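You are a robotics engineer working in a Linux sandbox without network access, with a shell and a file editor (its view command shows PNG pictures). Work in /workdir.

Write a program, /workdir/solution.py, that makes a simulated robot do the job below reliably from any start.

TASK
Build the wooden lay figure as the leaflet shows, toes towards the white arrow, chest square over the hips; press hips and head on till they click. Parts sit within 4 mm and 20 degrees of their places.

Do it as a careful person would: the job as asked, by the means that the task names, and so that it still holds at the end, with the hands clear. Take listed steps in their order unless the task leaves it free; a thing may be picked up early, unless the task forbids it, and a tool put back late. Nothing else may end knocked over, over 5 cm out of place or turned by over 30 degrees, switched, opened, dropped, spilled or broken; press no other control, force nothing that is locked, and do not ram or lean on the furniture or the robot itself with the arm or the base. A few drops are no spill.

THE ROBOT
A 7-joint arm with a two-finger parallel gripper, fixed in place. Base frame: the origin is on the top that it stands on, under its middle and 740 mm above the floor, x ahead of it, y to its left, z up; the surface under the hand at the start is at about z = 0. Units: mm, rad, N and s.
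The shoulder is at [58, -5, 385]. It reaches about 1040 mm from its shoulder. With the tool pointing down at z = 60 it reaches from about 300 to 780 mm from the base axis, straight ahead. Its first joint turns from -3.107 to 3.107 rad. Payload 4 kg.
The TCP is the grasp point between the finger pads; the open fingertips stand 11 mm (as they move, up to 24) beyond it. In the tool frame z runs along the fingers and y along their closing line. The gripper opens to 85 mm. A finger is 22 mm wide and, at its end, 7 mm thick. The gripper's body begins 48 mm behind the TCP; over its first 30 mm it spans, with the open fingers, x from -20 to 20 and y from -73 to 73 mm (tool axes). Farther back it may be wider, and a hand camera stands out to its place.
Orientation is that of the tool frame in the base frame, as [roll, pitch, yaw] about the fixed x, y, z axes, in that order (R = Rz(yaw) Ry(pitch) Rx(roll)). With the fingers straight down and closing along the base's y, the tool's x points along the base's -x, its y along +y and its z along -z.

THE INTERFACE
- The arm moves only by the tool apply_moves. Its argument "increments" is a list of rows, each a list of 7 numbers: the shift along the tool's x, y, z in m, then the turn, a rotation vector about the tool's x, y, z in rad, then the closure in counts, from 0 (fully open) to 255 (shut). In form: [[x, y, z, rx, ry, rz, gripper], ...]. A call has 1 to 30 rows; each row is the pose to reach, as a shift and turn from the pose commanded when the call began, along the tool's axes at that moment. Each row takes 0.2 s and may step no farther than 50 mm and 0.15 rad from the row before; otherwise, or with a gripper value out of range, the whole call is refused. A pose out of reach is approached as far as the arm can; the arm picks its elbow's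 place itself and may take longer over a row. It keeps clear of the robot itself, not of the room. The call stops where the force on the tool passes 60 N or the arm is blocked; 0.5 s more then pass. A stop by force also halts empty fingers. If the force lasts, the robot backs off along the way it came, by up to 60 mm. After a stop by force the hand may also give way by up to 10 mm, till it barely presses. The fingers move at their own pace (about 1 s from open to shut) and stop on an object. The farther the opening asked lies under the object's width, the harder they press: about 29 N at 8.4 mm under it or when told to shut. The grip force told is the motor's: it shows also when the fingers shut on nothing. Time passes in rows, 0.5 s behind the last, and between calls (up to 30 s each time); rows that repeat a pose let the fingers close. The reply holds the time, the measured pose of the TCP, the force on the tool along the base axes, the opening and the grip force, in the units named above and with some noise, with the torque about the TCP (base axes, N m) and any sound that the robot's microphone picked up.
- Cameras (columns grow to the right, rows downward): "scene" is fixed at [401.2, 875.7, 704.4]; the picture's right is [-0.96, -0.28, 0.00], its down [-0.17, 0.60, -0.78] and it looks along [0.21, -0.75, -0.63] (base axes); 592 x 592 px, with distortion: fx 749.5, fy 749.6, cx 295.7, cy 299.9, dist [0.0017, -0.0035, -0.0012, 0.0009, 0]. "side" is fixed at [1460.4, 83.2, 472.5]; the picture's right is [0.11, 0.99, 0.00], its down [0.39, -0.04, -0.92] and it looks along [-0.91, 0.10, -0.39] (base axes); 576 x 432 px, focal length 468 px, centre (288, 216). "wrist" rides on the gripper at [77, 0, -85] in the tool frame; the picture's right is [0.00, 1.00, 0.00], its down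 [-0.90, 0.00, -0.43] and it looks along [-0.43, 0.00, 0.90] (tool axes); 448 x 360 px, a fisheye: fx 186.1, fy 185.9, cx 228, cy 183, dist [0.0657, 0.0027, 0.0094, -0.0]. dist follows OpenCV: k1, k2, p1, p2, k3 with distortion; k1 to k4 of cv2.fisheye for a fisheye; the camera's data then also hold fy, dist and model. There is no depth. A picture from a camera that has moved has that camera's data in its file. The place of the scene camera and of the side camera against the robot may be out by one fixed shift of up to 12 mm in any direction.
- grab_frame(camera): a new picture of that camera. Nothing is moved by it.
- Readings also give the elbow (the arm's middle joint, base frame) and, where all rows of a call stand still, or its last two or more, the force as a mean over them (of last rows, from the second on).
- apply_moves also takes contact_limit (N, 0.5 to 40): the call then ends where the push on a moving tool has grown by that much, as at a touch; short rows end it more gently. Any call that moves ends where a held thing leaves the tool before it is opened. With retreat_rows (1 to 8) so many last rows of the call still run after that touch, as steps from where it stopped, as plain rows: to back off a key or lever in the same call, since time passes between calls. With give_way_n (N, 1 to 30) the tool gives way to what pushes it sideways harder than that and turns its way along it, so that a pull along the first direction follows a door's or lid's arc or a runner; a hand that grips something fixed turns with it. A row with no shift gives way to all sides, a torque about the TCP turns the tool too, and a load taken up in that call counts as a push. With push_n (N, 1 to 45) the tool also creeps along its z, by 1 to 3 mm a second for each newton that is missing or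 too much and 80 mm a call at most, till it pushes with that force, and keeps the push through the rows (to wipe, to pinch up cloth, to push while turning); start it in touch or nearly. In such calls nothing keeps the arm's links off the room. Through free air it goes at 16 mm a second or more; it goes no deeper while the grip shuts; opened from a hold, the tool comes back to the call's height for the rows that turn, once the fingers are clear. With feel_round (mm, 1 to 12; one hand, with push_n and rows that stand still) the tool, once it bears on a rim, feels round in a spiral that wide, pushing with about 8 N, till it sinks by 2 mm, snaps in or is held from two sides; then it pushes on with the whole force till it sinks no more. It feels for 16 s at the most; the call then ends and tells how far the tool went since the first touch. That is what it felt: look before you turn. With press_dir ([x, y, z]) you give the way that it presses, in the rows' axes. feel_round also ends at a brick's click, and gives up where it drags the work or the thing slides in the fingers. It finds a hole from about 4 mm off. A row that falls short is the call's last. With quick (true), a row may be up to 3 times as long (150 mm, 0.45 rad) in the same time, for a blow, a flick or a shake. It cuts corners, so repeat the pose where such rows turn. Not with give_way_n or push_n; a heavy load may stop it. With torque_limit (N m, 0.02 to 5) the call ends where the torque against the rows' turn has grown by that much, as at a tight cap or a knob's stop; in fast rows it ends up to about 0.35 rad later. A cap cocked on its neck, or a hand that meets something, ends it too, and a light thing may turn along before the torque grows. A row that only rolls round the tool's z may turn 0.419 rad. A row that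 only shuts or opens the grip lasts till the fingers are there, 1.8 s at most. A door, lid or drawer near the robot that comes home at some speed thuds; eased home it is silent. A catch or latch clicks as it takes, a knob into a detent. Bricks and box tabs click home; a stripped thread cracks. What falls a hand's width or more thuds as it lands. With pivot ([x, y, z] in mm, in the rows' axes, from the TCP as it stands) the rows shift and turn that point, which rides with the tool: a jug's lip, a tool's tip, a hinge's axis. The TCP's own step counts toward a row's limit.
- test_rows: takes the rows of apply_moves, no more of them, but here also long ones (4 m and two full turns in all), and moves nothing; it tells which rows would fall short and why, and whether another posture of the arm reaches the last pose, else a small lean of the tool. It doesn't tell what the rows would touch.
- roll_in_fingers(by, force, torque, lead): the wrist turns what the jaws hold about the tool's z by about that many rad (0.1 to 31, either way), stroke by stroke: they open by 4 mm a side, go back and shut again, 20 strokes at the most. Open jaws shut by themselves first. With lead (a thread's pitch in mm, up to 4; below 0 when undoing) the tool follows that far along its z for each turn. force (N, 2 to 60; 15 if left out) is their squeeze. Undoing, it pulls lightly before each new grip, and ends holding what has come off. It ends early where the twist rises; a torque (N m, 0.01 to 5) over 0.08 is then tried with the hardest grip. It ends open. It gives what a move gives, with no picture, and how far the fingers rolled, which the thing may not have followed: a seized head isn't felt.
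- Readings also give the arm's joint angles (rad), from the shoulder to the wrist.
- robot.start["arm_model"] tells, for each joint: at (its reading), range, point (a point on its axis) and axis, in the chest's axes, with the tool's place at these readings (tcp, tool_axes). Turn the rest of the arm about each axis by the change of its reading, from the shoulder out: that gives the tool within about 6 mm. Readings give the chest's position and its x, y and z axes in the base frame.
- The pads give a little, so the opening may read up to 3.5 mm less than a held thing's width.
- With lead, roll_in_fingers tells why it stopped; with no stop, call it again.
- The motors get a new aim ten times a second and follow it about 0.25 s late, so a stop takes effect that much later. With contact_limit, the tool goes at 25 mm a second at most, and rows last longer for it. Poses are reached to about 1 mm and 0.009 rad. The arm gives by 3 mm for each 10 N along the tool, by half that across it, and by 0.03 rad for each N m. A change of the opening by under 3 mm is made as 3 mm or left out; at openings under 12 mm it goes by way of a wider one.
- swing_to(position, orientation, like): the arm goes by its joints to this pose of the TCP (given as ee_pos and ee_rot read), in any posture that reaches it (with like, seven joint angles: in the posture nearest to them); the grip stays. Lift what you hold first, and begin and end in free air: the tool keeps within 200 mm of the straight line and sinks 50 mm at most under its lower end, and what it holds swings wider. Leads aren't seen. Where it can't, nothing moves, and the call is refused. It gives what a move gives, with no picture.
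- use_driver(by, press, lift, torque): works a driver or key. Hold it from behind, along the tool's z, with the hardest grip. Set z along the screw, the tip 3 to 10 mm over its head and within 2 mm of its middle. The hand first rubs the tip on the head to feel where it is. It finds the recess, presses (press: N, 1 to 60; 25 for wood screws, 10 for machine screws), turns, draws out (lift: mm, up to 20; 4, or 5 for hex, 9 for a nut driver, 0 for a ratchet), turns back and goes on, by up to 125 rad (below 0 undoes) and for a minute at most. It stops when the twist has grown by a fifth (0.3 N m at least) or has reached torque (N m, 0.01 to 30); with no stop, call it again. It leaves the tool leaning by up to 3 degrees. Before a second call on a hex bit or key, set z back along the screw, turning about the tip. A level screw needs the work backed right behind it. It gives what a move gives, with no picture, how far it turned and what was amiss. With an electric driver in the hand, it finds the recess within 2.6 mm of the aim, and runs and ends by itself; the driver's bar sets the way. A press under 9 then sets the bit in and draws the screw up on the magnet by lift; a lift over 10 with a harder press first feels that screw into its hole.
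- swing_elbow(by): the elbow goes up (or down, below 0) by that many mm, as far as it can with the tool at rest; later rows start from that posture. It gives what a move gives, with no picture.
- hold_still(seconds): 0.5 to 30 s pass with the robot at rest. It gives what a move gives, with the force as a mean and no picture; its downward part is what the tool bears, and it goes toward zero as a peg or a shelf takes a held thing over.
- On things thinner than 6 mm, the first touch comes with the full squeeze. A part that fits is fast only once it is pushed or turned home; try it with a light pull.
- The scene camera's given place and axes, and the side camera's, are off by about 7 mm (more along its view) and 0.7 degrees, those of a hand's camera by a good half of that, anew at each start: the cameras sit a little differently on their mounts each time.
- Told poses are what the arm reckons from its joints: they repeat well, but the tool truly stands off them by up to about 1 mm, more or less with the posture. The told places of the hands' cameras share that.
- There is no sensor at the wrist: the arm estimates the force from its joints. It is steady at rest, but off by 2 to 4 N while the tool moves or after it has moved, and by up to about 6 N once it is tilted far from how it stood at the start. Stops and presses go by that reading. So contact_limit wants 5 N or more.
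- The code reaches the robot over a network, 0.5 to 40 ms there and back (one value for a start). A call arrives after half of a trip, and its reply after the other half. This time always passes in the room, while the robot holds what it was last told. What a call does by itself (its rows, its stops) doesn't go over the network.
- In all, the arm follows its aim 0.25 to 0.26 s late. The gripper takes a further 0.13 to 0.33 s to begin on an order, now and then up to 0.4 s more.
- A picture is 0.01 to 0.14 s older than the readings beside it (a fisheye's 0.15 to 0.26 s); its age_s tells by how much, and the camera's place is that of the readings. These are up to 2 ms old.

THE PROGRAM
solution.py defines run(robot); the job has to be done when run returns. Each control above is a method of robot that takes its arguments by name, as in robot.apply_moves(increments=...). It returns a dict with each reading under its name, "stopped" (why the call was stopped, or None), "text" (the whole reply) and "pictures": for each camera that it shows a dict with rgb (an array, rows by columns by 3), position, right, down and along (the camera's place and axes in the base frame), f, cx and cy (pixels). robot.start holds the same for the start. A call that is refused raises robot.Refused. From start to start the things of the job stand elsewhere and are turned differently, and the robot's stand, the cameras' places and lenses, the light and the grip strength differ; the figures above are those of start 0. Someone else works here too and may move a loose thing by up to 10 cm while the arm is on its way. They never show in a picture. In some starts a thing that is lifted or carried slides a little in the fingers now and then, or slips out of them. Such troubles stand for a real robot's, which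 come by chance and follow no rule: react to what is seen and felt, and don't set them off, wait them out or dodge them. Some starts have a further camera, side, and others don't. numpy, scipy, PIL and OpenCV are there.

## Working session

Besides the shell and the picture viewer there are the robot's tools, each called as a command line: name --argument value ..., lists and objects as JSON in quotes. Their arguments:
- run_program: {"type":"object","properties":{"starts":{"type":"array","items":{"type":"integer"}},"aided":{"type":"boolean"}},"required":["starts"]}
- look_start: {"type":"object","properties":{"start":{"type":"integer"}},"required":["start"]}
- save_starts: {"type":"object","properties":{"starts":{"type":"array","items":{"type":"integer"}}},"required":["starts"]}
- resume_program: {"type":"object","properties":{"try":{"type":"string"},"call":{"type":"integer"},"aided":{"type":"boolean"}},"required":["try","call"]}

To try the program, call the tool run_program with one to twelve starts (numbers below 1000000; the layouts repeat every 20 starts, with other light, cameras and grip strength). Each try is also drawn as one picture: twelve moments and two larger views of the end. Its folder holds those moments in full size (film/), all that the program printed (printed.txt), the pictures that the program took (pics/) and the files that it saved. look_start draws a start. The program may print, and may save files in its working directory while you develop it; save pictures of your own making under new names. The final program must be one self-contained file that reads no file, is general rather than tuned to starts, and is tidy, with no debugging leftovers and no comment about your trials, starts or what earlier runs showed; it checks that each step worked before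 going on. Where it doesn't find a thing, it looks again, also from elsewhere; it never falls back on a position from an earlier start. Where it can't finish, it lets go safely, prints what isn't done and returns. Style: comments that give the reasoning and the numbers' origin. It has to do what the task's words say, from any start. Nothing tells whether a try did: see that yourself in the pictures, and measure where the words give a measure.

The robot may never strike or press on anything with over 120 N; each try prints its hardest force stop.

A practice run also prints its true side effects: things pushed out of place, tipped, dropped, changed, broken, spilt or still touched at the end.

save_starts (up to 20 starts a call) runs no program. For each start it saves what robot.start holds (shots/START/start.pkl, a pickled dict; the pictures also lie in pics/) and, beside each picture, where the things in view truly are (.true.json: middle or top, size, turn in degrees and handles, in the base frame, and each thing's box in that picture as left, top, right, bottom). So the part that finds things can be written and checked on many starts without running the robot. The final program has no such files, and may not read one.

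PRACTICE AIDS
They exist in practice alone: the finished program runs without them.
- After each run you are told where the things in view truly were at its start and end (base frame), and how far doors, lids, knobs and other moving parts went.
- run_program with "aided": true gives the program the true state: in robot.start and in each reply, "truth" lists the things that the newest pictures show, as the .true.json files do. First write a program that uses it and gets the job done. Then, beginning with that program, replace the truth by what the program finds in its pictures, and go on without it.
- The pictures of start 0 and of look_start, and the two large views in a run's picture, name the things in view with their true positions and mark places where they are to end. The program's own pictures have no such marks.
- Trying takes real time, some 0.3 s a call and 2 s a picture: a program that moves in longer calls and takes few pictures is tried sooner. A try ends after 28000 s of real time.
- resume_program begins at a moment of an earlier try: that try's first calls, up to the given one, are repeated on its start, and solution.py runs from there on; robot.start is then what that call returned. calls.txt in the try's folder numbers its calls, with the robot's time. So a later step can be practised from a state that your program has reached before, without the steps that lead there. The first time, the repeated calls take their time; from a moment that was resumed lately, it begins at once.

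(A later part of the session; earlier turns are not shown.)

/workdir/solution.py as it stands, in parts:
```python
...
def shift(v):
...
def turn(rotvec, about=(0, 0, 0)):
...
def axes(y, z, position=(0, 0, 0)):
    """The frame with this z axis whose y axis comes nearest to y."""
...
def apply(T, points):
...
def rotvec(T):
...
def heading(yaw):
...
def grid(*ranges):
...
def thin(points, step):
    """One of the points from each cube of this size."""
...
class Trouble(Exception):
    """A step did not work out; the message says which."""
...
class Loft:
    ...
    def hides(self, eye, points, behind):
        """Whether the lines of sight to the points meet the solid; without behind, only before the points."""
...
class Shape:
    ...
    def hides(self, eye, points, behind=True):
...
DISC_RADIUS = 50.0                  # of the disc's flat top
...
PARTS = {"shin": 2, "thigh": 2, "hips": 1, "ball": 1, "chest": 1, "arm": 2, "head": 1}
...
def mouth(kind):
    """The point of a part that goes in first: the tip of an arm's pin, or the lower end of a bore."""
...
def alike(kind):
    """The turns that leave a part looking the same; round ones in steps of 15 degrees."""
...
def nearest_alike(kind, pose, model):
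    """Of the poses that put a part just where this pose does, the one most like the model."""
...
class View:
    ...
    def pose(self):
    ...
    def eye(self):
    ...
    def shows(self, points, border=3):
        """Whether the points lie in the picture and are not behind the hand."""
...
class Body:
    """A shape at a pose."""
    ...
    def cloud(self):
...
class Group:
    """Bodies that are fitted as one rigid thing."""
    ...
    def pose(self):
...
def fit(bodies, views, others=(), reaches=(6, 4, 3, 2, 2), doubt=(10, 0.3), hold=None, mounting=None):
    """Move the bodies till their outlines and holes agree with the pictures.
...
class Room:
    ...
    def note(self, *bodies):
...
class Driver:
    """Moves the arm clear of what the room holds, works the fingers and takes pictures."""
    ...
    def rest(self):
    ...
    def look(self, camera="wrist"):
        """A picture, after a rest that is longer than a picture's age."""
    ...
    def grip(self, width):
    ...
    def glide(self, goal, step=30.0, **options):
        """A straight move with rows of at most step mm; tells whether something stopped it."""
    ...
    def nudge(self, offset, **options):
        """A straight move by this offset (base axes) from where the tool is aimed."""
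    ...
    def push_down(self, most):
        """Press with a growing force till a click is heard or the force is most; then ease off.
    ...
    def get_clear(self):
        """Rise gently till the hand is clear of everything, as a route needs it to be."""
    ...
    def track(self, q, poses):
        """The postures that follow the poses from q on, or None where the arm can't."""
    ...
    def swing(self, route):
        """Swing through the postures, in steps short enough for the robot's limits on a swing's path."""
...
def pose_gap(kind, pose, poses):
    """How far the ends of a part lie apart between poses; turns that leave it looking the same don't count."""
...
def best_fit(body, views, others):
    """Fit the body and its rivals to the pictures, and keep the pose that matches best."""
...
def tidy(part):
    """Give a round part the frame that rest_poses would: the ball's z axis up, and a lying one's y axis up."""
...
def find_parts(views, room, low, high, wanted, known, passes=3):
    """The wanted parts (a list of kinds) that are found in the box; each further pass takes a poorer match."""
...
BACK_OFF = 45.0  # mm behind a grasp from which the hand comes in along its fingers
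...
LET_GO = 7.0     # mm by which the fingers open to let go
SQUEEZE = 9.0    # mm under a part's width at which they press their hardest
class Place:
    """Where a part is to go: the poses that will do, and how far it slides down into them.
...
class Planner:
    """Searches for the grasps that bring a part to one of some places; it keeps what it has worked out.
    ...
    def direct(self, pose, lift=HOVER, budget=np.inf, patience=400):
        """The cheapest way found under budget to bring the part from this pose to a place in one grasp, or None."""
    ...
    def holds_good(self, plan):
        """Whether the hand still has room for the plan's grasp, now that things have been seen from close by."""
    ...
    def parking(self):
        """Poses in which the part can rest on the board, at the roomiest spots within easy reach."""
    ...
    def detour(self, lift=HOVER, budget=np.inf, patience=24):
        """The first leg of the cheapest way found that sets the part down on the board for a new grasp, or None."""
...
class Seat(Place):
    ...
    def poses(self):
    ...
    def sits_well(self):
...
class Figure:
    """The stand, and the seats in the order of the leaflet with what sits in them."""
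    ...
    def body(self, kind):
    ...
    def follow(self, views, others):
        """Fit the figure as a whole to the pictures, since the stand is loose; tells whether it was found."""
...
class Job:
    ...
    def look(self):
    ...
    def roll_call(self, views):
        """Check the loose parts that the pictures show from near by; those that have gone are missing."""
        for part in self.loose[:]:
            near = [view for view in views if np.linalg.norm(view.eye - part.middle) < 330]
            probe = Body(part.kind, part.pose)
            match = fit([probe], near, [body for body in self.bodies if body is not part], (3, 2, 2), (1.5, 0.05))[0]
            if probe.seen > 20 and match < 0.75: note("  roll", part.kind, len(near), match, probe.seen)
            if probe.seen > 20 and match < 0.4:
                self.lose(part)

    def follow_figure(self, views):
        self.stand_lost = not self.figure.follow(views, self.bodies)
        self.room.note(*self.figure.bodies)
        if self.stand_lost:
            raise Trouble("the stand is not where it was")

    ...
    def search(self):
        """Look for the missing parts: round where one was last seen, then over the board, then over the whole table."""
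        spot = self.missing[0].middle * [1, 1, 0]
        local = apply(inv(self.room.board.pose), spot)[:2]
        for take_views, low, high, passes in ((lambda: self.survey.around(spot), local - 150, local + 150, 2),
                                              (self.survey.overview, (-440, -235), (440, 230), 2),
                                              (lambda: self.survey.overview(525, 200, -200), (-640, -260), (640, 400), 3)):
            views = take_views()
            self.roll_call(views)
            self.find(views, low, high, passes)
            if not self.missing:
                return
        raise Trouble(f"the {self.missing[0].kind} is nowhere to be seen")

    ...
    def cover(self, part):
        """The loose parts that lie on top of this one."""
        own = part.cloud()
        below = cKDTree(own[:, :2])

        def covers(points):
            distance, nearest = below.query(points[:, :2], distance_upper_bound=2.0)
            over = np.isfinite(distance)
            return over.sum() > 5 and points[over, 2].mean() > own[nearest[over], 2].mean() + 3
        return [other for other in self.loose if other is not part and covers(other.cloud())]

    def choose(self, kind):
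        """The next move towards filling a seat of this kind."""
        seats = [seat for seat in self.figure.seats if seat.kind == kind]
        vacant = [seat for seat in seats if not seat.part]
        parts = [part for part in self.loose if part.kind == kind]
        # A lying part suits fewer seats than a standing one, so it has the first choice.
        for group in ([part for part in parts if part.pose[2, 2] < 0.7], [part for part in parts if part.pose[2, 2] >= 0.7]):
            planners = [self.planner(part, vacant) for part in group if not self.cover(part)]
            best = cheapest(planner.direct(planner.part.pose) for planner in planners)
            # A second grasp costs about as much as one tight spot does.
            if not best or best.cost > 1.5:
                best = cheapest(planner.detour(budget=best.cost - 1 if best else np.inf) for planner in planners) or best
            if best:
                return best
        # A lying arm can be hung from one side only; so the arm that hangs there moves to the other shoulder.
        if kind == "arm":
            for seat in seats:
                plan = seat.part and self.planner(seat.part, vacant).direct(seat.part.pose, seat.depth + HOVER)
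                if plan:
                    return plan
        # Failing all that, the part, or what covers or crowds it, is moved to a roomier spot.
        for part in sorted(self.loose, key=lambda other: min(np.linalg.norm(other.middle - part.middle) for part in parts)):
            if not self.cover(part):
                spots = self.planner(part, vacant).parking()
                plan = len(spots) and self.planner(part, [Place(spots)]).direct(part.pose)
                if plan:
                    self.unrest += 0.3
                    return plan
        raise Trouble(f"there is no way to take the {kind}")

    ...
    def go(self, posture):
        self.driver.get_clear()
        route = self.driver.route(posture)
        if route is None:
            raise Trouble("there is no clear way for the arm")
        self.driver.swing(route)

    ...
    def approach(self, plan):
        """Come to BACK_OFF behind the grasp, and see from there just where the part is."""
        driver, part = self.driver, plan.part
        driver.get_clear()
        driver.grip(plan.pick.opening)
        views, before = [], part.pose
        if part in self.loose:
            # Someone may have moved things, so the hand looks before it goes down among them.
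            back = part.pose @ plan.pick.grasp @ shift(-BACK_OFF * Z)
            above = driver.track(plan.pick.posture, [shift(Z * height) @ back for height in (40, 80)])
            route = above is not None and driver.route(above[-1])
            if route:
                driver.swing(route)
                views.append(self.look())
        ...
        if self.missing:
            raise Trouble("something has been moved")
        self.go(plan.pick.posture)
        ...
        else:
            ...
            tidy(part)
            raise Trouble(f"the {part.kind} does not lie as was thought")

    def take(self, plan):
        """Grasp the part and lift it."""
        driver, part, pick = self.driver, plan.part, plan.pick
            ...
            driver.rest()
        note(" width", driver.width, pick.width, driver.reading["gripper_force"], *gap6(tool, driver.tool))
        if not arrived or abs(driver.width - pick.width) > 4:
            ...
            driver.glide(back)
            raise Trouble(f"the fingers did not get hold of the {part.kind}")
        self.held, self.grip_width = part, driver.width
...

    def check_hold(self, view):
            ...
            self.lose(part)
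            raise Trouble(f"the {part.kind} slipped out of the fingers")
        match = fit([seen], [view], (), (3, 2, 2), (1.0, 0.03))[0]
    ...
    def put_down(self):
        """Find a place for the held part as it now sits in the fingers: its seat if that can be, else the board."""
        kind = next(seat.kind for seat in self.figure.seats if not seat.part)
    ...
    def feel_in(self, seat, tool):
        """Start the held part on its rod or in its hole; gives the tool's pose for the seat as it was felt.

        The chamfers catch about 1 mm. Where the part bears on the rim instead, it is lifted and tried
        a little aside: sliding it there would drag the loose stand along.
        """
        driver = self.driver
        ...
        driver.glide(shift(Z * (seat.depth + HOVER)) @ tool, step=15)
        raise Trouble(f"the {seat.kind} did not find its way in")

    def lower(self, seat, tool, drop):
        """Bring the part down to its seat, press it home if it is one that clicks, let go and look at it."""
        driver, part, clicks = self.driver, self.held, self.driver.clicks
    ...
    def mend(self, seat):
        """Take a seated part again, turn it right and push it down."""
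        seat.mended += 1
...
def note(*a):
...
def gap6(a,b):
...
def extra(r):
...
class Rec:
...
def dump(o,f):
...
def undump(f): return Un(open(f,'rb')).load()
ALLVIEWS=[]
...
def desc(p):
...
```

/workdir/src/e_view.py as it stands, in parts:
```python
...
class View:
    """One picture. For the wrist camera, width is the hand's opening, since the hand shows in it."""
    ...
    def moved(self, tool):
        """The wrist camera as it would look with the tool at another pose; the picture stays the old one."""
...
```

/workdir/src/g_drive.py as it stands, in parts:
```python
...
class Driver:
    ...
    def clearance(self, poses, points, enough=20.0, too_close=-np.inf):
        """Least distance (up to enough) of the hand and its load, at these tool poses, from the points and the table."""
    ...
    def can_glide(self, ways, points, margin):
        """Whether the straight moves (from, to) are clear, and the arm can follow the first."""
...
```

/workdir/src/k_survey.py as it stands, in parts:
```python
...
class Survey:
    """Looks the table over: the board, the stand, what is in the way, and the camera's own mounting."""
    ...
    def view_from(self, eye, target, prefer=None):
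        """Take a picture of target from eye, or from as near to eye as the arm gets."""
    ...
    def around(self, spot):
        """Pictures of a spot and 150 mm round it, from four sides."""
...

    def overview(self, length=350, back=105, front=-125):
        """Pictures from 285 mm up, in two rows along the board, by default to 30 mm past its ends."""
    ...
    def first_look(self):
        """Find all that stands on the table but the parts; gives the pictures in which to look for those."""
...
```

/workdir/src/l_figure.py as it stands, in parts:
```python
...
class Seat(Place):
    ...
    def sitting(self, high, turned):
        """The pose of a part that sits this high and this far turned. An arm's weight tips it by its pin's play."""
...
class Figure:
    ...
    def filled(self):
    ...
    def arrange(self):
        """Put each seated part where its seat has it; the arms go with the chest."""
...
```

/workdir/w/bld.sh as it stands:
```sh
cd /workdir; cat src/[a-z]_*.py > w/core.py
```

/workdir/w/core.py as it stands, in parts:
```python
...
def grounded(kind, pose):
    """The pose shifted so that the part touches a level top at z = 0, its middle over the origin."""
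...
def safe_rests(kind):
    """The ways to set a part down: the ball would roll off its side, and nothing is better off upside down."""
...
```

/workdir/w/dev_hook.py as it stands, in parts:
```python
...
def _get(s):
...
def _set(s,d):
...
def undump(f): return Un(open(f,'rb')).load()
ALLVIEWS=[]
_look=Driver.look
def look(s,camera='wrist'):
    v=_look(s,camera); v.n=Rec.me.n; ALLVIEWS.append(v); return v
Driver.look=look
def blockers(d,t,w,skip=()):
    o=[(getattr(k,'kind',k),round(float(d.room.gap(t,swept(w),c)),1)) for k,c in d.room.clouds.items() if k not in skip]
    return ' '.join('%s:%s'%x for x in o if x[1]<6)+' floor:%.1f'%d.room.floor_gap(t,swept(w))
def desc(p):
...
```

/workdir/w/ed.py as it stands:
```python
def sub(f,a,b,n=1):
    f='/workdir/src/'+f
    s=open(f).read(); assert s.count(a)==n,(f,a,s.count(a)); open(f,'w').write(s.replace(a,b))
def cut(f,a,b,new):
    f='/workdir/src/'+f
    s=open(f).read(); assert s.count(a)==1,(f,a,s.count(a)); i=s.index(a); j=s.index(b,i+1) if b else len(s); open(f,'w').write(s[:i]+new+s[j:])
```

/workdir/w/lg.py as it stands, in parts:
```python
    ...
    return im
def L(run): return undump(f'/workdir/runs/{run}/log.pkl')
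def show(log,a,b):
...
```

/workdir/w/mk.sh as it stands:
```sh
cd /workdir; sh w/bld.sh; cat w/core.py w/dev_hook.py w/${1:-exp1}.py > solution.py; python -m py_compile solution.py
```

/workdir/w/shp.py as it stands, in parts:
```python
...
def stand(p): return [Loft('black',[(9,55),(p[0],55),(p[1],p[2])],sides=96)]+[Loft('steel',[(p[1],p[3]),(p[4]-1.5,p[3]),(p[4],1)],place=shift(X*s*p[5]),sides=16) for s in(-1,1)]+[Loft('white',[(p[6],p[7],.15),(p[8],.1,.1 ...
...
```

```bash
cat > /workdir/src/m_job.py <<'E'
# --------------------------------------------------------------------------
# Knowing where things are
# --------------------------------------------------------------------------

# Shifts of the tool (its own axes) from which a second and a third picture may be taken.
GLANCES = grid([-30, 0, 30], [-55, -30, 0, 30, 55], [0, -30, -60])


class Watch:
    """Keeps track of the stand and the parts: those in the figure, the loose ones and the missing ones."""

    def __init__(self, driver):
        self.driver, self.room, self.survey = driver, driver.room, Survey(driver)
        self.figure, self.loose, self.missing = None, [], []
        # What has to be looked at before the work can go on.
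        self.to_search = self.to_review = self.stand_lost = False

    @property
    def bodies(self):
        return self.loose + self.figure.bodies + [self.survey.holder, self.survey.leaflet]

    def begin(self):
        views = self.survey.first_look()
        self.figure = Figure(self.survey.stand)
        self.missing = [Body(kind, self.room.board.pose) for kind, count in PARTS.items() for _ in range(count)]
        self.find(views, (-440, -225), (440, 230))
        self.to_search = bool(self.missing)

    def sharpness(self, tool, points):
        """How well a picture with the tool at this pose would tell where the points are: a 3 x 3 weight."""
        view, load = self.driver.view.moved(tool), self.driver.load
        seen = view.shows(points, 12)
        if load:
            seen[seen] = ~Body(load.kind, tool @ load.pose).hides(view.eye, points[seen])
        rays = points[seen] - view.eye
        rays /= np.sum(rays ** 2, 1, keepdims=True)
        return np.sum(rays ** 2) * np.eye(3) - rays.T @ rays

    def stereo(self, bodies):
        """Three pictures of the bodies: from the two places near by that add most, and last from where the tool is."""
        driver, views = self.driver, []
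        home, points = driver.aim @ driver.drift, self.room.points()
        margin = min(5, 0.7 * driver.clearance(home, points))
        subject = np.vstack([thin(body.cloud(), body.shape.radius / 3) for body in bodies])
        tools = [shift(Z * rise) @ home @ shift(offset) for offset in GLANCES for rise in (0, 30)]
        options = [(tool, self.sharpness(tool, subject)) for tool in tools]
        known = self.sharpness(home, subject) + 1e-6 * np.eye(3)
        while options and len(views) < 2:
            tool, weight = options.pop(int(np.argmin([np.trace(inv(known + weight)) for _, weight in options])))
            if driver.can_glide([(driver.tool, tool), (home, tool)], points, margin):
                driver.glide(tool)
                views.append(driver.look())
                known = known + weight
        driver.glide(home)
        return views + [driver.look()]

    def add(self, part):
        self.loose.append(part)
        self.room.note(part)

    def remove(self, part):
        """Take a part off the table or out of the figure."""
        self.room.clouds.pop(part, None)
        self.loose = [other for other in self.loose if other is not part]
        for seat in self.figure.filled:
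            if seat.part is part:
                seat.part, seat.clicked = None, False

    def lose(self, part):
        note("LOST", part.kind)
        self.remove(part)
        self.missing.append(part)
        self.to_search = True

    def found(self, kind):
        self.missing.remove(next(part for part in self.missing if part.kind == kind))

    def roll_call(self, views):
        """Check the loose parts that the pictures show from near by; those that have gone are missing."""
        for part in self.loose[:]:
            near = [view for view in views if np.linalg.norm(view.eye - part.middle) < 330]
            probe = Body(part.kind, part.pose)
            match = fit([probe], near, [body for body in self.bodies if body is not part], (3, 2, 2), (1.5, 0.05))[0]
            if probe.seen > 20 and match < 0.75: note("  roll", part.kind, len(near), match, probe.seen)
            if probe.seen > 20 and match < 0.4:
                self.lose(part)

    def follow_figure(self, views):
        self.stand_lost = not self.figure.follow(views, self.bodies)
        self.room.note(*self.figure.bodies)
        if self.stand_lost:
            raise Trouble("the stand is not where it was")

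    def examine(self, seat, views, highest=0.0):
        best = self.figure.examine(seat, views, self.bodies, highest)
        self.room.note(*self.figure.bodies)
        return best

    def find(self, views, low, high, passes=3):
        wanted = [part.kind for part in self.missing]
        for part in find_parts(views, self.room, low, high, wanted, self.bodies, passes):
            note("found", part.kind, part.match, part.middle, part.pose[2, :3])
            self.found(part.kind)
            self.add(part)

    def search(self):
        """Look for the missing parts: round where one was last seen, then over the board, then over the whole table."""
        spot = self.missing[-1].middle * [1, 1, 0]
        local = apply(inv(self.room.board.pose), spot)[:2]
        if np.linalg.norm(spot[:2] - self.figure.stand.pose[:2, 3]) < DISC_RADIUS:
            self.review()
        for take_views, low, high, passes in ((lambda: self.survey.around(spot), local - 150, local + 150, 2),
                                              (self.survey.overview, (-440, -235), (440, 230), 2),
                                              (lambda: self.survey.overview(525, 200, -200), (-640, -260), (640, 400), 3)):
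            if self.missing:
                views = take_views()
                self.roll_call(views)
                self.find(views, low, high, passes)
        self.to_search = False

    def find_stand(self):
        views = self.survey.around(self.figure.stand.pose[:3, 3])
        if not self.figure.follow(views, self.bodies):
            Group(self.figure.bodies).pose = find_stand(views, self.room.board).pose
        self.follow_figure(views)

    def review(self):
        """Look at the figure from all sides, and check every part in it."""
        figure = self.figure
        top = max(body.cloud()[:, 2].max() for body in figure.bodies)
        views = self.survey.circle(figure.stand.pose, top)
        note("REVIEW", len(views))
        for _ in range(2):  # the parts' turns and the figure's place are found by turns
            self.follow_figure(views)
            fits = [(seat, self.examine(seat, views)) for seat in figure.filled]
        for seat, best in fits:
            if best.match < 0.45 and best.seen > 60 and not seat.clicked:
                self.lose(seat.part)
        # A part that is missed may be in its seat after all.
        for part in self.missing[:]:
            for seat in figure.vacant(part.kind):
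                best = self.examine(seat, views)
                if part in self.missing and best.match > 0.75 and best.seen > 60:
                    self.missing.remove(part)
                    self.seat(part, seat)
        self.to_review = False

    def seat(self, part, seat):
        seat.part = part
        self.figure.arrange()
        self.room.note(*self.figure.bodies)


# --------------------------------------------------------------------------
# The job
# --------------------------------------------------------------------------

# Where the way in is felt for: a honeycomb of 1.5 mm, nearest first. Along x, the way the camera
# looks, errors are half as large again as along y, where the fingers centre the part.
PROBES = sorted(grid(range(-4, 5), range(-3, 4)) @ [[1.5, 0], [0.75, 1.3]], key=lambda p: np.hypot(p[0], 1.5 * p[1]))[:13]


class Job:
    """Does, step by step, whatever the state of things says is next."""

    def __init__(self, robot):
        self.driver = Driver(robot)
        self.room, self.watch = self.driver.room, Watch(self.driver)
        # The held part: its pose in the tool frame and the fingers' opening when it was last sure.
        self.held = self.first_hold = self.grip_width = None
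        self.fumbles = 0  # how often it could not be set down from this grasp
        self.unrest = 0.0

    @property
    def figure(self):
        return self.watch.figure

    @property
    def in_hand(self):
        return self.driver.load.pose

    def next_step(self):
        """The step to do next, or None where all is done that can be."""
        watch = self.watch
        if not self.figure:
            return watch.begin
        if watch.stand_lost:
            return watch.find_stand
        if self.held:
            return self.put_down
        if watch.to_search:
            return watch.search
        if watch.to_review:
            return watch.review
        for seat in self.figure.filled:
            if not seat.sits_well() and seat.mended < 3:
                return functools.partial(self.mend, seat)
        for seat in self.figure.seats:
            if not seat.part:
                return functools.partial(self.bring, seat.kind)
        return None

    # ---- Choosing ----

    def planner(self, part, places):
        return Planner(self.driver, part, places, self.unrest)

    def cover(self, part):
        """The loose parts that lie on top of this one."""
        own = part.cloud()
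        below = cKDTree(own[:, :2])

        def covers(points):
            distance, nearest = below.query(points[:, :2], distance_upper_bound=2.0)
            over = np.isfinite(distance)
            return over.sum() > 5 and points[over, 2].mean() > own[nearest[over], 2].mean() + 3
        return [other for other in self.watch.loose if other is not part and covers(other.cloud())]

    def choose(self, kind):
        """The next move towards filling a seat of this kind."""
        loose, vacant = self.watch.loose, self.figure.vacant(kind)
        parts = [part for part in loose if part.kind == kind]
        if not parts:
            self.watch.to_search = True
            raise Trouble(f"the {kind} is nowhere to be seen")
        # A lying part suits fewer seats than a standing one, so it has the first choice.
        for group in ([part for part in parts if part.pose[2, 2] < 0.7], [part for part in parts if part.pose[2, 2] >= 0.7]):
            planners = [self.planner(part, vacant) for part in group if not self.cover(part)]
            best = cheapest(planner.direct(planner.part.pose) for planner in planners)
            # A second grasp costs about as much as one tight spot does.
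            if not best or best.cost > 1.5:
                best = cheapest(planner.detour(budget=best.cost - 1 if best else np.inf) for planner in planners) or best
            if best:
                return best
        # A lying arm can be hung from one side only; so the arm that hangs there moves to the other shoulder.
        for seat in self.figure.filled:
            plan = seat.kind == kind == "arm" and self.planner(seat.part, vacant).direct(seat.part.pose, seat.hover)
            if plan:
                return plan
        # Failing all that, the part, or what covers or crowds it, is moved to a roomier spot.
        for part in sorted(loose, key=lambda other: min(np.linalg.norm(other.middle - part.middle) for part in parts)):
            if not self.cover(part):
                spots = self.planner(part, vacant).parking()
                plan = len(spots) and self.planner(part, [Place(spots)]).direct(part.pose)
                if plan:
                    self.unrest += 0.3
                    return plan
        raise Trouble(f"there is no way to take the {kind}")

    # ---- Taking ----

    def go(self, posture):
        self.driver.get_clear()
        route = self.driver.route(posture)
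        if route is None:
            raise Trouble("there is no clear way for the arm")
        self.driver.swing(route)

    def bring(self, kind):
        plan = self.choose(kind)
        note("PLAN", plan.part.kind, type(plan.put.place).__name__, desc(plan))
        self.approach(plan)
        self.take(plan)
        self.deliver(plan.put)

    def approach(self, plan):
        """Come to BACK_OFF behind the grasp, and see from there just where the part is."""
        driver, watch, part, before = self.driver, self.watch, plan.part, plan.part.pose
        seat = next((seat for seat in self.figure.filled if seat.part is part), None)
        driver.get_clear()
        driver.grip(plan.pick.opening)
        if not seat:
            # Someone may have moved things, so the hand looks before it goes down among them.
            back = part.pose @ plan.pick.grasp @ shift(-BACK_OFF * Z)
            above = driver.track(plan.pick.posture, [shift(Z * height) @ back for height in (40, 80)])
            route = above is not None and driver.route(above[-1])
            if route:
                driver.swing(route)
                watch.roll_call([driver.look()])
        if watch.to_search:
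            raise Trouble("something has been moved")
        self.go(plan.pick.posture)
        views = watch.stereo([part])
        if seat:
            watch.follow_figure(views)
            if seat.carrier == "chest":
                watch.examine(self.seat_of("chest"), views)
            watch.examine(seat, views)
        else:
            best_fit(part, views, [body for body in watch.bodies if body is not part])
            note("take", part.kind, len(views), part.match, *gap6(before, part.pose))
            self.room.note(part)
            if part.match < 0.6:
                watch.lose(part)
            watch.roll_call(views)
        if (watch.to_search or pose_gap(part.kind, before, part.pose) > 8
                or not self.planner(part, [plan.put.place]).holds_good(plan)):
            tidy(part)
            raise Trouble(f"the {part.kind} does not lie as was thought")

    def seat_of(self, kind):
        return next(seat for seat in self.figure.seats if seat.kind == kind)

    def take(self, plan):
        """Grasp the part and lift it."""
        driver, part, pick = self.driver, plan.part, plan.pick
        tool = part.pose @ pick.grasp
        back = tool @ shift(-BACK_OFF * Z)
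        driver.glide(back)
        stopped = driver.glide(tool, contact_limit=8)
        note(" at", stopped and driver.reading["stopped"], *gap6(tool, driver.tool))
        self.first_hold = inv(driver.tool) @ part.pose
        arrived = np.linalg.norm(driver.tool[:3, 3] - tool[:3, 3]) < 3
        if arrived:
            driver.grip(pick.width - SQUEEZE)
            driver.rest()
        note(" width", driver.width, pick.width, driver.reading["gripper_force"], *gap6(tool, driver.tool))
        if not arrived or abs(driver.width - pick.width) > 4:
            driver.grip(pick.opening)
            driver.glide(back)
            raise Trouble(f"the fingers did not get hold of the {part.kind}")
        self.held, self.grip_width, self.fumbles = part, driver.width, 0
        driver.load = Body(part.kind, self.first_hold)
        if plan.lift:
            self.watch.remove(part)
            driver.nudge(Z * plan.lift, step=10)
            self.check_hold(driver.look())

    def check_grip(self):
        """Empty fingers shut to the opening that was asked, and hardly press."""
        driver, part = self.driver, self.held
        part.pose = driver.tool @ self.in_hand
        if driver.width < self.grip_width - 5 and driver.reading["gripper_force"] < 5:
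            self.held = driver.load = None
            self.watch.lose(part)
            raise Trouble(f"the {part.kind} slipped out of the fingers")

    def check_hold(self, view):
        """See how the part sits in the fingers now.

        One picture tells distance and lean badly, so the pose at the grasp stays the starting
        point, till the picture plainly shows that the part has slid.
        """
        self.check_grip()
        seen, now = view.carried[0], self.in_hand
        seen.pose = view.tool @ self.first_hold
        match = fit([seen], [view], (), (4, 3, 2, 2), (1.0, 0.025))[0]
        first = match
        if match > 0.6 and seen.seen > 20:
            now = inv(view.tool) @ seen.pose
        if match < 0.8:
            seen.pose = view.tool @ self.first_hold
            slid = fit([seen], [view], (), (10, 7, 5, 3, 2, 2), (3.0, 0.1))[0]
            if slid > max(0.7, match + 0.15) and seen.seen > 20:
                now, match = inv(view.tool) @ seen.pose, slid
                self.first_hold = now = nearest_alike(seen.kind, now, self.in_hand)
        now = nearest_alike(seen.kind, now, self.in_hand)
        note(" hold", first, match, seen.seen, apply(now, mouth(seen.kind)) - apply(self.in_hand, mouth(seen.kind)),
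             np.degrees(rotvec(now @ inv(self.in_hand))), self.driver.width)
        self.driver.load.pose, seen.pose = now, view.tool @ now

    # ---- Setting down ----

    def put_down(self):
        """Find a place for the held part as it now sits in the fingers: its seat if that can be, else the board."""
        part = self.held
        self.check_hold(self.driver.look())
        self.fumbles += 1
        due = next((seat.kind for seat in self.figure.seats if not seat.part), None)
        vacant = self.figure.vacant(due) if due == part.kind and self.fumbles < 3 else []
        put = vacant and self.planner(part, vacant).put(inv(self.in_hand), self.grip_width)
        # At worst it is set down just as it is held, and falls over.
        for rests in ([rest @ twin for rest in safe_rests(part.kind) for twin in alike(part.kind)],
                      [grounded(part.kind, part.pose)]):
            spots = [] if put else self.planner(part, self.figure.seats[:1]).parking(rests)
            if len(spots):
                put = self.planner(part, [Place(spots, drop=12)]).put(inv(self.in_hand), self.grip_width)
        if not put:
            raise Trouble(f"there is no place for the {part.kind}")
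        note("PUT", part.kind, type(put.place).__name__, put.cost)
        self.deliver(put)

    def deliver(self, put):
        self.go(put.posture)
        if isinstance(put.place, Seat):
            self.insert(put.place, put)
        else:
            self.park(put.place.poses[put.index], put.drop)

    def park(self, pose, drop):
        """Set the held part down on the board."""
        driver, part = self.driver, self.held
        view = driver.look()
        self.check_hold(view)
        self.watch.roll_call([view])
        stopped = driver.glide(shift(Z * drop) @ pose @ inv(self.in_hand), contact_limit=5)
        note(" parked", stopped, *gap6(pose @ inv(self.in_hand), driver.tool))
        self.let_go()
        part.pose = pose
        self.watch.add(tidy(part))

    def insert(self, seat, put):
        """Bring the hovering part into its seat."""
        driver, watch, views = self.driver, self.watch, []

        def aim(new):
            views.extend(new)
            self.check_hold(views[-1])
            watch.follow_figure(views)
            if seat.carrier == "chest":
                watch.examine(self.seat_of("chest"), views)
            return seat.poses[put.index] @ inv(self.in_hand)

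        tool = aim(watch.stereo(self.figure.bodies))
        # A last look from just over the way in sees the part and the figure with the same errors.
        if driver.glide(shift(Z * (seat.depth + 10)) @ tool, contact_limit=8):
            driver.glide(shift(Z * seat.hover) @ tool)
            raise Trouble(f"the {seat.kind} met something on its way down")
        tool = aim([driver.look()])
        driver.clicked = False
        self.lower(seat, self.feel_in(seat, tool), put.drop)

    def feel_in(self, seat, tool):
        """Start the held part on its rod or in its hole; gives the tool's pose for the seat as it was felt.

        The chamfers catch about 1 mm. Where the part bears on the rim instead, it is lifted and tried
        a little aside: sliding it there would drag the loose stand along.
        """
        driver = self.driver

        def sunk():
            return tool[2, 3] + seat.depth - driver.tool[2, 3]

        across = axes(tool[:3, 1], Z)[:3, :2]
        for offset in PROBES:
            # The hips have two holes; where they catch but stick, they are tried turned a little either way.
            for twist in (0, 0.045, -0.045) if seat.kind == "hips" else (0,):
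                tried = shift(across @ offset) @ turn(Z * twist, seat.pose[:3, 3]) @ tool
                driver.glide(shift(Z * (seat.depth + 3)) @ tried, step=15)
                stopped = driver.glide(shift(Z * (seat.depth - 5)) @ tried, step=1.0, contact_limit=5)
                note(" probe", offset, twist, stopped, driver.tool[:3, 3] - tool[:3, 3] - Z * seat.depth, driver.reading["force"])
                self.check_grip()
                # Below the rim it is in the chamfer, or at the head's catch, and a firmer push may do it.
                caught = sunk() > -0.3
                if stopped and caught and sunk() < 3.5:
                    driver.push_down(10, 4.5 - sunk())
                if not stopped or sunk() > 3.5:
                    return shift((driver.tool - tried)[:3, 3] * [1, 1, 0]) @ tried
                driver.nudge(3 * Z)
                if not caught and not twist:
                    break
        driver.glide(shift(Z * (seat.depth + 5)) @ tool)
        driver.glide(shift(Z * seat.hover) @ tool, step=15)
        self.fumbles += 2  # a new grasp gives a new look at the part
        raise Trouble(f"the {seat.kind} did not find its way in")

    def lower(self, seat, tool, drop):
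        """Bring the part down to its seat, press it home if it is one that clicks, let go and look at it."""
        driver, watch, part = self.driver, self.watch, self.held
        if seat.clicks:
            # The click is under 6 mm away. The pads begin to slide at about 28 N, so only a repeated try comes near that.
            driver.push_down(18 + 4 * seat.mended)
            seat.clicked = driver.clicked
            note(" pressed", seat.clicked, driver.tool[:3, 3] - tool[:3, 3], driver.reading["force"])
        elif driver.tool[2, 3] > tool[2, 3] + drop + 2:
            stopped = driver.glide(shift(Z * (drop + 0.5)) @ tool, step=5, contact_limit=10)
            note(" down", stopped and driver.reading["stopped"], driver.tool[:3, 3] - tool[:3, 3], driver.reading["force"], extra(driver.reading))
        high = 0 if seat.clicked else driver.tool[2, 3] - tool[2, 3]
        self.let_go()
        seat.aside, seat.high, seat.turned = np.zeros(2), 0.0, 0.0
        watch.seat(part, seat)
        watch.to_review = True
        views = watch.stereo([part])
        watch.follow_figure(views)
        best = watch.examine(seat, views, high)
        note(" seated", seat.kind, len(views), best.match, best.seen)
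        # Where these pictures leave a doubt, and whenever the figure is complete, it is looked at from all sides.
        watch.to_review = best.match < 0.7 or best.seen < 30 or all(seat.part for seat in self.figure.seats)
        self.unrest = 0.0

    def let_go(self):
        driver = self.driver
        driver.grip(self.grip_width + LET_GO)
        self.held = driver.load = None
        driver.glide(driver.aim @ driver.drift @ shift(-BACK_OFF * Z), step=10)

    def mend(self, seat):
        """Take a seated part again, turn it right and push it down."""
        driver, part = self.driver, seat.part
        seat.mended += 1
        note("MEND", seat.kind, seat.high, np.degrees(seat.turned), seat.clicked)
        plan = self.planner(part, [Place([seat.sitting(0, 0)])]).direct(part.pose, 0)
        if not plan:
            raise Trouble(f"there is no way to take the {seat.kind} again")
        note("PLAN", desc(plan))
        self.approach(plan)
        if not seat.sits_well():
            self.take(plan)
            tool = seat.sitting(0, 0) @ inv(self.in_hand)
            driver.glide(shift(Z * (driver.tool[2, 3] - tool[2, 3])) @ tool)
            driver.clicked = False
            self.lower(seat, tool, 0)


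def cheapest(plans):
    return min((plan for plan in plans if plan), key=lambda plan: plan.cost, default=None)

E
cd /workdir/w; python - <<'E'
from ed import *
sub('k_survey.py','''    def overview(self''','''    def circle(self, stand, top):
        """Pictures of a figure of this height: from four sides above its top, and from two before its feet."""
        spots = [(k * np.pi / 2 + np.pi / 4, top + 50, top - 70) for k in range(4)]
        spots += [(yaw - np.pi / 2, 170, 60) for yaw in (-0.7, 0.7) if top > 180]
        views = [self.view_from(apply(stand, 160 * heading(yaw) + Z * height), apply(stand, Z * target))
                 for yaw, height, target in spots]
        return [view for view in views if view]

    def overview(self''')
E
cat > exp1.py <<'E'
RESUME=None
def run(robot):
    t=time.time()
    if RESUME:
        robot=Rec(robot,RESUME[1]); job=undump('/workdir/runs/%s/ck%d.pkl'%RESUME); job.driver.reading=robot.start
    else:
        robot=Rec(robot); job=Job(robot)
    try:
        fails=0
        for i in range(60):
            step=job.next_step()
            if not step: note('END'); break
            if job.figure: job.watch.survey.views=[]; dump(job,'ck%d.pkl'%robot.n)
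            try: step()
            except Trouble as e:
                note('TROUBLE',e); fails+=1; job.unrest+=.1
                if fails>9 or robot.n>1500: break
    except Exception: traceback.print_exc()
    finally:
        dump(dict(job=job,log=robot.log,views=ALLVIEWS),'log.pkl'); print(round(time.time()-t),round(robot.t))
E
cat > sm.py <<'E'
import sys,re,glob,os
# compact story of a run: plans, probes, presses, troubles
for run in sorted(os.path.basename(d) for a in sys.argv[1:] for d in glob.glob('/workdir/runs/'+a+'*')):
    out=[];pr=0;push=None
    for l in open(f'/workdir/runs/{run}/notes.txt'):
        w=l.split()
        if len(w)<2: continue
        k=w[1]
        if k=='probe': pr+=1; continue
        if k=='push': push=w[4]; continue
        if pr>1: out.append('p%d'%pr)
        pr=0
        if k=='PLAN': out.append('| %s %s%s %s'%(w[0],w[2][:5] if w[3] in('Seat','Place') else '','>B' if w[3]=='Place' else '',w[-3]))
        elif k=='pressed': out.append('%s@%s'%('click' if w[2]=='True' else 'NOCLICK',push))
        elif k=='seated' and float(w[4])<.85: out.append('ok%s'%w[4])
        elif k in('TROUBLE','LOST','MEND','REVIEW','END','DROP','PUT'): out.append('[%s %s]'%(w[0],' '.join(w[1+(k=='TROUBLE'):])[:60]))
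        elif k=='found' and int(w[0])>80: out.append('found '+w[2])
    p=open(f'/workdir/runs/{run}/printed.txt').read()
    print(run,' '.join(out),p[-600:] if 'Traceback' in p else '')
E
sh mk.sh; python -m pyflakes ../solution.py 2>&1 | head
```

```text
python3.13: No module named pyflakes
```

```bash
cd /workdir/w; python - <<'E'
from ed import *
sub('m_job.py','''            if best.match < 0.45 and best.seen > 60 and not seat.clicked:
''','''            # A part that has clicked, or that bears another, is there whatever the pictures say.
            sure = seat.clicked or seat.kind not in ("arm", figure.filled[-1].kind)
            if best.match < 0.45 and best.seen > 60 and not sure:
''')
s=open('dev_hook.py').read()
s=s.replace("v.n=Rec.me.n; ALLVIEWS.append(v); return v","v.n=Rec.me.n; ALLVIEWS.append(Frozen(_get(v))); return v")
s=s.replace("ALLVIEWS=[]","""ALLVIEWS=[]
def _cp(s):
    o=View.__new__(View); o.__dict__.update(s.__dict__); return o
View.__copy__=_cp
class Frozen:
    def __init__(s,d): s.d=d
    def thaw(s):
        o=View.__new__(View); _set(o,s.d); return o""")
open('dev_hook.py','w').write(s)
s=open('lg.py').read()
s=s.replace("def L(run): return undump(f'/workdir/runs/{run}/log.pkl')","""class Lazy(dict):
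    def __getitem__(s,n):
        v=dict.__getitem__(s,n)
        if isinstance(v,Frozen): v=v.thaw(); s[n]=v
        return v
def L(run):
    D=undump(f'/workdir/runs/{run}/log.pkl'); D['V']=Lazy({(v.d['n'] if isinstance(v,Frozen) else v.n):v for v in D['views']}); D['R']={x[0]:x[3] for x in D['log']}; return D
def CK(run,n):
    import glob,re
    c=max(c for c in (int(re.findall(r'ck(\\d+)',f)[0]) for f in glob.glob(f'/workdir/runs/{run}/ck*.pkl')) if c<=n)
    return undump(f'/workdir/runs/{run}/ck{c}.pkl')""")
open('lg.py','w').write(s)
E
sh mk.sh; nproc; free -m; df -h /workdir | tail -1
```

```text
2
               total        used        free      shared  buff/cache   available
Mem:            3984         339        3580          13         291        3645
Swap:              0           0           0
/dev/vda        252G  2.7G   79G   4% /
```

run_program --starts '[40,41,43,44,47,48]' --aided true

```text
start 40: the program ran to its end; ended at 969 s after 738 calls; force stops 0; side effects: none; picture: runs/015_start40/film.png
truly, at the start (base frame, mm): figure shin middle [659.0, -14.0, 40.0], turned 5.0 degrees; figure thigh middle [731.0, 9.0, 37.0], turned 80.0 degrees; figure shin middle [359.0, 139.0, 40.0], turned -128.0 degrees; figure thigh middle [474.0, 167.0, 37.0], turned 123.0 degrees; figure waist ball middle [709.0, -70.0, 17.0], turned -115.0 degrees; figure chest middle [677.0, 147.0, 34.0], turned 24.0 degrees; figure arm middle [543.0, 395.0, 6.0], turned -155.0 degrees; figure arm middle [517.0, 310.0, 15.0], turned -48.0 degrees; figure hips middle [877.0, 12.0, 15.0], turned 58.0 degrees; figure head middle [335.0, 343.0, 14.0], turned -179.0 degrees; lay figure leaflet middle [383.0, -112.0, 133.0], turned 138.0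 degrees
truly, at the end (base frame, mm): figure shin middle [580.0, 94.0, 56.0], turned 135.0 degrees; figure thigh middle [555.0, 104.0, 115.0], turned -33.0 degrees; figure shin middle [562.0, 111.0, 56.0], turned 135.0 degrees; figure thigh middle [572.0, 86.0, 115.0], turned -90.0 degrees; figure waist ball middle [563.0, 95.0, 179.0], turned -38.0 degrees; figure chest middle [564.0, 95.0, 212.0], turned 135.0 degrees; figure arm middle [585.0, 74.0, 196.0], turned -45.0 degrees; figure arm middle [543.0, 116.0, 196.0], turned 134.0 degrees; figure hips middle [564.0, 95.0, 194.0], turned 135.0 degrees; figure head middle [564.0, 95.0, 259.0], turned 165.0 degrees; figure stand middle [564.0, 95.0, 80.0], turned 135.0 degrees; lay figure board middle [576.0, 110.0, 55.0], turned 135.0 degrees; lay figure leaflet middle [383.0, -112.0, 133.0], turned 138.0 degrees; folded yellow t-shirt middle [120.0, 332.0, 37.0], turned 136.0 degrees; folded yellow t-shirt middle [116.0, 322.0, 16.0], turned 134.0 degrees; shirt board middle [120.0, 325.0, 3.0], turned 135.0 degrees
994 889

start 41: the program ran to its end; ended at 2470 s after 1874 calls; force stops 0; side effects: none; picture: runs/015_start41/film.png
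truly, at the start (base frame, mm): figure shin middle [497.0, 239.0, 40.0], turned 127.0 degrees; figure thigh middle [440.0, 76.0, 37.0], turned 155.0 degrees; figure shin middle [363.0, 539.0, 40.0], turned 65.0 degrees; figure thigh middle [635.0, 445.0, 28.0], turned 83.0 degrees; figure waist ball middle [490.0, 154.0, 17.0], turned 33.0 degrees; figure chest middle [613.0, 320.0, 34.0], turned 132.0 degrees; figure arm middle [603.0, 633.0, 15.0], turned 60.0 degrees; figure arm middle [424.0, 549.0, 15.0], turned 80.0 degrees; figure hips middle [372.0, 149.0, 16.0], turned -99.0 degrees; figure head middle [500.0, 586.0, 21.0], turned -151.0 degrees; lay figure leaflet middle [170.0, 358.0, 133.0], turned 85.0 degrees; figure stand middle [465.0, 370.0, 80.0], turned 90.0 degrees; lay figure board middle [485.0, 370.0, 55.0], turned 90.0 degrees; folded yellow t-shirt middle [320.0, 850.0, 37.0], turned 91.0 degrees; folded yellow t-shirt middle [310.0, 846.0, 16.0], turned 89.0 degrees; shirt board middle [315.0, 845.0, 3.0], turned 90.0 degrees
truly, at the end (base frame, mm): figure shin middle [476.0, 382.0, 56.0], turned 90.0 degrees; figure thigh middle [465.0, 357.0, 115.0], turned -65.0 degrees; figure shin middle [475.0, 357.0, 56.0], turned 89.0 degrees; figure thigh middle [465.0, 383.0, 115.0], turned -78.0 degrees; figure waist ball middle [465.0, 369.0, 179.0], turned -164.0 degrees; figure chest middle [465.0, 370.0, 212.0], turned 90.0 degrees; figure arm middle [604.0, 633.0, 15.0], turned 60.0 degrees; figure arm middle [497.0, 413.0, 30.0], turned -77.0 degrees; figure hips middle [465.0, 369.0, 194.0], turned 90.0 degrees; figure head middle [522.0, 99.0, 22.0], turned -160.0 degrees; figure stand middle [465.0, 370.0, 80.0], turned 90.0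 degrees; lay figure board middle [485.0, 370.0, 55.0], turned 90.0 degrees; yellow t-shirt middle [314.0, -101.0, 32.0], its own corners (two of the hem, then the upper outer ends) [[300.0, -16.0, 2.0], [318.0, -93.0, 1.0], [216.0, -149.0, 1.0], [388.0, -44.0, 1.0]], the middle of its top edge [287.0, -191.0, 2.0], 21% lying open; lay figure leaflet middle [170.0, 358.0, 133.0], turned 85.0 degrees
2599 2359

start 43: the program ran to its end; ended at 3649 s after 2789 calls; force stops 0; side effects: none; picture: runs/015_start43/film.png
truly, at the start (base frame, mm): figure shin middle [409.0, 123.0, 40.0], turned -178.0 degrees; figure thigh middle [367.0, 101.0, 37.0], turned -73.0 degrees; figure shin middle [331.0, 266.0, 31.0], turned -74.0 degrees; figure thigh middle [354.0, 383.0, 37.0], turned 52.0 degrees; figure waist ball middle [488.0, 124.0, 17.0], turned 29.0 degrees; figure chest middle [584.0, 330.0, 34.0], turned 126.0 degrees; figure arm middle [510.0, 539.0, 16.0], turned -150.0 degrees; figure arm middle [382.0, 626.0, 15.0], turned -169.0 degrees; figure hips middle [626.0, 99.0, 16.0], turned -6.0 degrees; figure head middle [506.0, 610.0, 22.0], turned -2.0 degrees; figure stand middle [465.0, 370.0, 80.0], turned 90.0 degrees; lay figure leaflet middle [179.0, 372.0, 133.0], turned 86.0 degrees; lay figure board middle [485.0, 370.0, 55.0], turned 90.0 degrees; yellow t-shirt middle [314.0, -101.0, 32.0], its own corners (two of the hem, then the upper outer ends) [[300.0, -16.0, 2.0], [318.0, -93.0, 1.0], [216.0, -149.0, 1.0], [388.0, -44.0, 1.0]], the middle of its top edge [287.0, -191.0, 2.0], 21% lying open
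truly, at the end (base frame, mm): figure shin middle [476.0, 383.0, 56.0], turned 91.0 degrees; figure thigh middle [465.0, 383.0, 115.0], turned -174.0 degrees; figure shin middle [476.0, 358.0, 56.0], turned 93.0 degrees; figure thigh middle [466.0, 358.0, 115.0], turned -109.0 degrees; figure waist ball middle [466.0, 370.0, 179.0], turned -10.0 degrees; figure chest middle [466.0, 371.0, 212.0], turned 99.0 degrees; figure arm middle [470.0, 342.0, 196.0], turned -82.0 degrees; figure arm middle [382.0, 626.0, 15.0], turned -169.0 degrees; figure hips middle [465.0, 370.0, 194.0], turned 91.0 degrees; figure head middle [515.0, 599.0, 22.0], turned -42.0 degrees; figure stand middle [465.0, 370.0, 80.0], turned 90.0 degrees; lay figure board middle [485.0, 370.0, 55.0], turned 90.0 degrees; lay figure leaflet middle [179.0, 372.0, 133.0], turned 86.0 degrees
3919 3597

start 44: the program ran to its end; ended at 2006 s after 1503 calls; force stops 0; side effects: none; picture: runs/015_start44/film.png
truly, at the start (base frame, mm): figure shin middle [684.0, -166.0, 40.0], turned -167.0 degrees; figure thigh middle [818.0, 51.0, 37.0], turned 33.0 degrees; figure shin middle [211.0, 214.0, 9.0], turned 10.0 degrees; figure thigh middle [402.0, 129.0, 37.0], turned -87.0 degrees; figure waist ball middle [859.0, -57.0, 17.0], turned 33.0 degrees; figure chest middle [620.0, 234.0, 34.0], turned -165.0 degrees; figure arm middle [505.0, 363.0, 20.0], turned -92.0 degrees; figure arm middle [475.0, 371.0, 13.0], turned 104.0 degrees; figure hips middle [733.0, -12.0, 19.0], turned -130.0 degrees; figure head middle [318.0, 356.0, 12.0], turned 150.0 degrees; folded yellow t-shirt middle [120.0, 332.0, 37.0], turned 136.0 degrees; folded yellow t-shirt middle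 [116.0, 322.0, 16.0], turned 134.0 degrees; shirt board middle [120.0, 325.0, 3.0], turned 135.0 degrees; lay figure board middle [576.0, 110.0, 55.0], turned 135.0 degrees; figure stand middle [562.0, 96.0, 80.0], turned 135.0 degrees
truly, at the end (base frame, mm): figure shin middle [581.0, 95.0, 56.0], turned 135.0 degrees; figure thigh middle [555.0, 105.0, 115.0], turned -167.0 degrees; figure shin middle [561.0, 114.0, 56.0], turned 144.0 degrees; figure thigh middle [573.0, 87.0, 115.0], turned -173.0 degrees; figure waist ball middle [564.0, 97.0, 179.0], turned 150.0 degrees; figure chest middle [564.0, 96.0, 212.0], turned 137.0 degrees; figure arm middle [505.0, 363.0, 20.0], turned -91.0 degrees; figure arm middle [475.0, 372.0, 13.0], turned 103.0 degrees; figure hips middle [564.0, 96.0, 194.0], turned 137.0 degrees; figure head middle [586.0, 216.0, 22.0], turned 169.0 degrees; lay figure board middle [576.0, 110.0, 55.0], turned 135.0 degrees; figure stand middle [564.0, 96.0, 80.0], turned 137.0 degrees; lay figure leaflet middle [397.0, -144.0, 133.0], turned 143.0 degrees
1825 1687

start 47: the program ran to its end; ended at 2275 s after 1717 calls; force stops 0; side effects: none; picture: runs/015_start47/film.png
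truly, at the start (base frame, mm): figure shin middle [441.0, 57.0, 40.0], turned -29.0 degrees; figure thigh middle [648.0, 73.0, 10.0], turned -76.0 degrees; figure shin middle [363.0, 329.0, 40.0], turned -168.0 degrees; figure thigh middle [385.0, 461.0, 37.0], turned -86.0 degrees; figure waist ball middle [564.0, 32.0, 8.0], turned 139.0 degrees; figure chest middle [581.0, 334.0, 34.0], turned -109.0 degrees; figure arm middle [378.0, 662.0, 15.0], turned 83.0 degrees; figure arm middle [488.0, 555.0, 15.0], turned -116.0 degrees; figure hips middle [663.0, 174.0, 11.0], turned 46.0 degrees; figure head middle [486.0, 605.0, 21.0], turned 50.0 degrees; yellow t-shirt middle [314.0, -101.0, 32.0], its own corners (two of the hem, then the upper outer ends) [[300.0, -16.0, 2.0], [318.0, -93.0, 1.0], [216.0, -149.0, 1.0], [388.0, -44.0, 1.0]], the middle of its top edge [287.0, -191.0, 2.0], 21% lying open
truly, at the end (base frame, mm): figure shin middle [476.0, 383.0, 56.0], turned 90.0 degrees; figure thigh middle [465.0, 358.0, 115.0], turned 72.0 degrees; figure shin middle [476.0, 357.0, 56.0], turned 90.0 degrees; figure thigh middle [465.0, 383.0, 115.0], turned 25.0 degrees; figure waist ball middle [564.0, 32.0, 8.0], turned 139.0 degrees; figure chest middle [514.0, 180.0, 34.0], turned 60.0 degrees; figure arm middle [378.0, 662.0, 15.0], turned 83.0 degrees; figure arm middle [444.0, 119.0, 15.0], turned 16.0 degrees; figure hips middle [465.0, 370.0, 194.0], turned 91.0 degrees; figure head middle [532.0, 100.0, 21.0], turned -139.0 degrees; figure stand middle [465.0, 370.0, 80.0], turned 90.0 degrees; lay figure board middle [485.0, 370.0, 55.0], turned 90.0 degrees; yellow t-shirt middle [314.0, -101.0, 32.0], its own corners (two of the hem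, then the upper outer ends) [[300.0, -16.0, 2.0], [318.0, -93.0, 1.0], [216.0, -149.0, 1.0], [388.0, -44.0, 1.0]], the middle of its top edge [287.0, -191.0, 2.0], 21% lying open; lay figure leaflet middle [173.0, 414.0, 133.0], turned 82.0 degrees
2057 1930

start 48: the program ran to its end; ended at 1094 s after 818 calls; force stops 0; side effects: none; picture: runs/015_start48/film.png
truly, at the start (base frame, mm): figure shin middle [593.0, 126.0, 40.0], turned 66.0 degrees; figure thigh middle [648.0, 43.0, 10.0], turned -94.0 degrees; figure shin middle [447.0, 162.0, 40.0], turned 10.0 degrees; figure thigh middle [586.0, 388.0, 37.0], turned 121.0 degrees; figure waist ball middle [484.0, -40.0, 17.0], turned -87.0 degrees; figure chest middle [611.0, 311.0, 34.0], turned -179.0 degrees; figure arm middle [437.0, 475.0, 15.0], turned -130.0 degrees; figure arm middle [524.0, 461.0, 15.0], turned -157.0 degrees; figure hips middle [347.0, -48.0, 17.0], turned -116.0 degrees; figure head middle [503.0, 553.0, 21.0], turned -12.0 degrees; lay figure leaflet middle [184.0, 348.0, 133.0], turned 75.0 degrees; folded yellow t-shirt middle [320.0, 750.0, 37.0], turned 91.0 degrees; folded yellow t-shirt middle [310.0, 746.0, 16.0], turned 89.0 degrees; shirt board middle [315.0, 745.0, 3.0], turned 90.0 degrees; figure stand middle [465.0, 270.0, 80.0], turned 90.0 degrees; lay figure board middle [485.0, 270.0, 55.0], turned 90.0 degrees
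truly, at the end (base frame, mm): figure shin middle [476.0, 281.0, 56.0], turned 90.0 degrees; figure thigh middle [466.0, 256.0, 115.0], turned -29.0 degrees; figure shin middle [476.0, 255.0, 56.0], turned 88.0 degrees; figure thigh middle [466.0, 281.0, 115.0], turned -73.0 degrees; figure waist ball middle [465.0, 268.0, 179.0], turned 13.0 degrees; figure chest middle [466.0, 269.0, 212.0], turned 89.0 degrees; figure arm middle [465.0, 240.0, 196.0], turned -94.0 degrees; figure arm middle [467.0, 298.0, 196.0], turned 88.0 degrees; figure hips middle [466.0, 269.0, 194.0], turned -92.0 degrees; figure head middle [466.0, 268.0, 260.0], turned -74.0 degrees; figure stand middle [466.0, 269.0, 80.0], turned 89.0 degrees; lay figure board middle [485.0, 270.0, 55.0], turned 90.0 degrees; lay figure leaflet middle [184.0, 348.0, 133.0], turned 75.0 degrees; yellow t-shirt middle [314.0, -201.0, 32.0], its own corners (two of the hem, then the upper outer ends) [[300.0, -116.0, 2.0], [318.0, -193.0, 1.0], [216.0, -249.0, 1.0], [388.0, -144.0, 1.0]], the middle of its top edge [286.0, -291.0, 2.0], 21% lying open
1128 992
```

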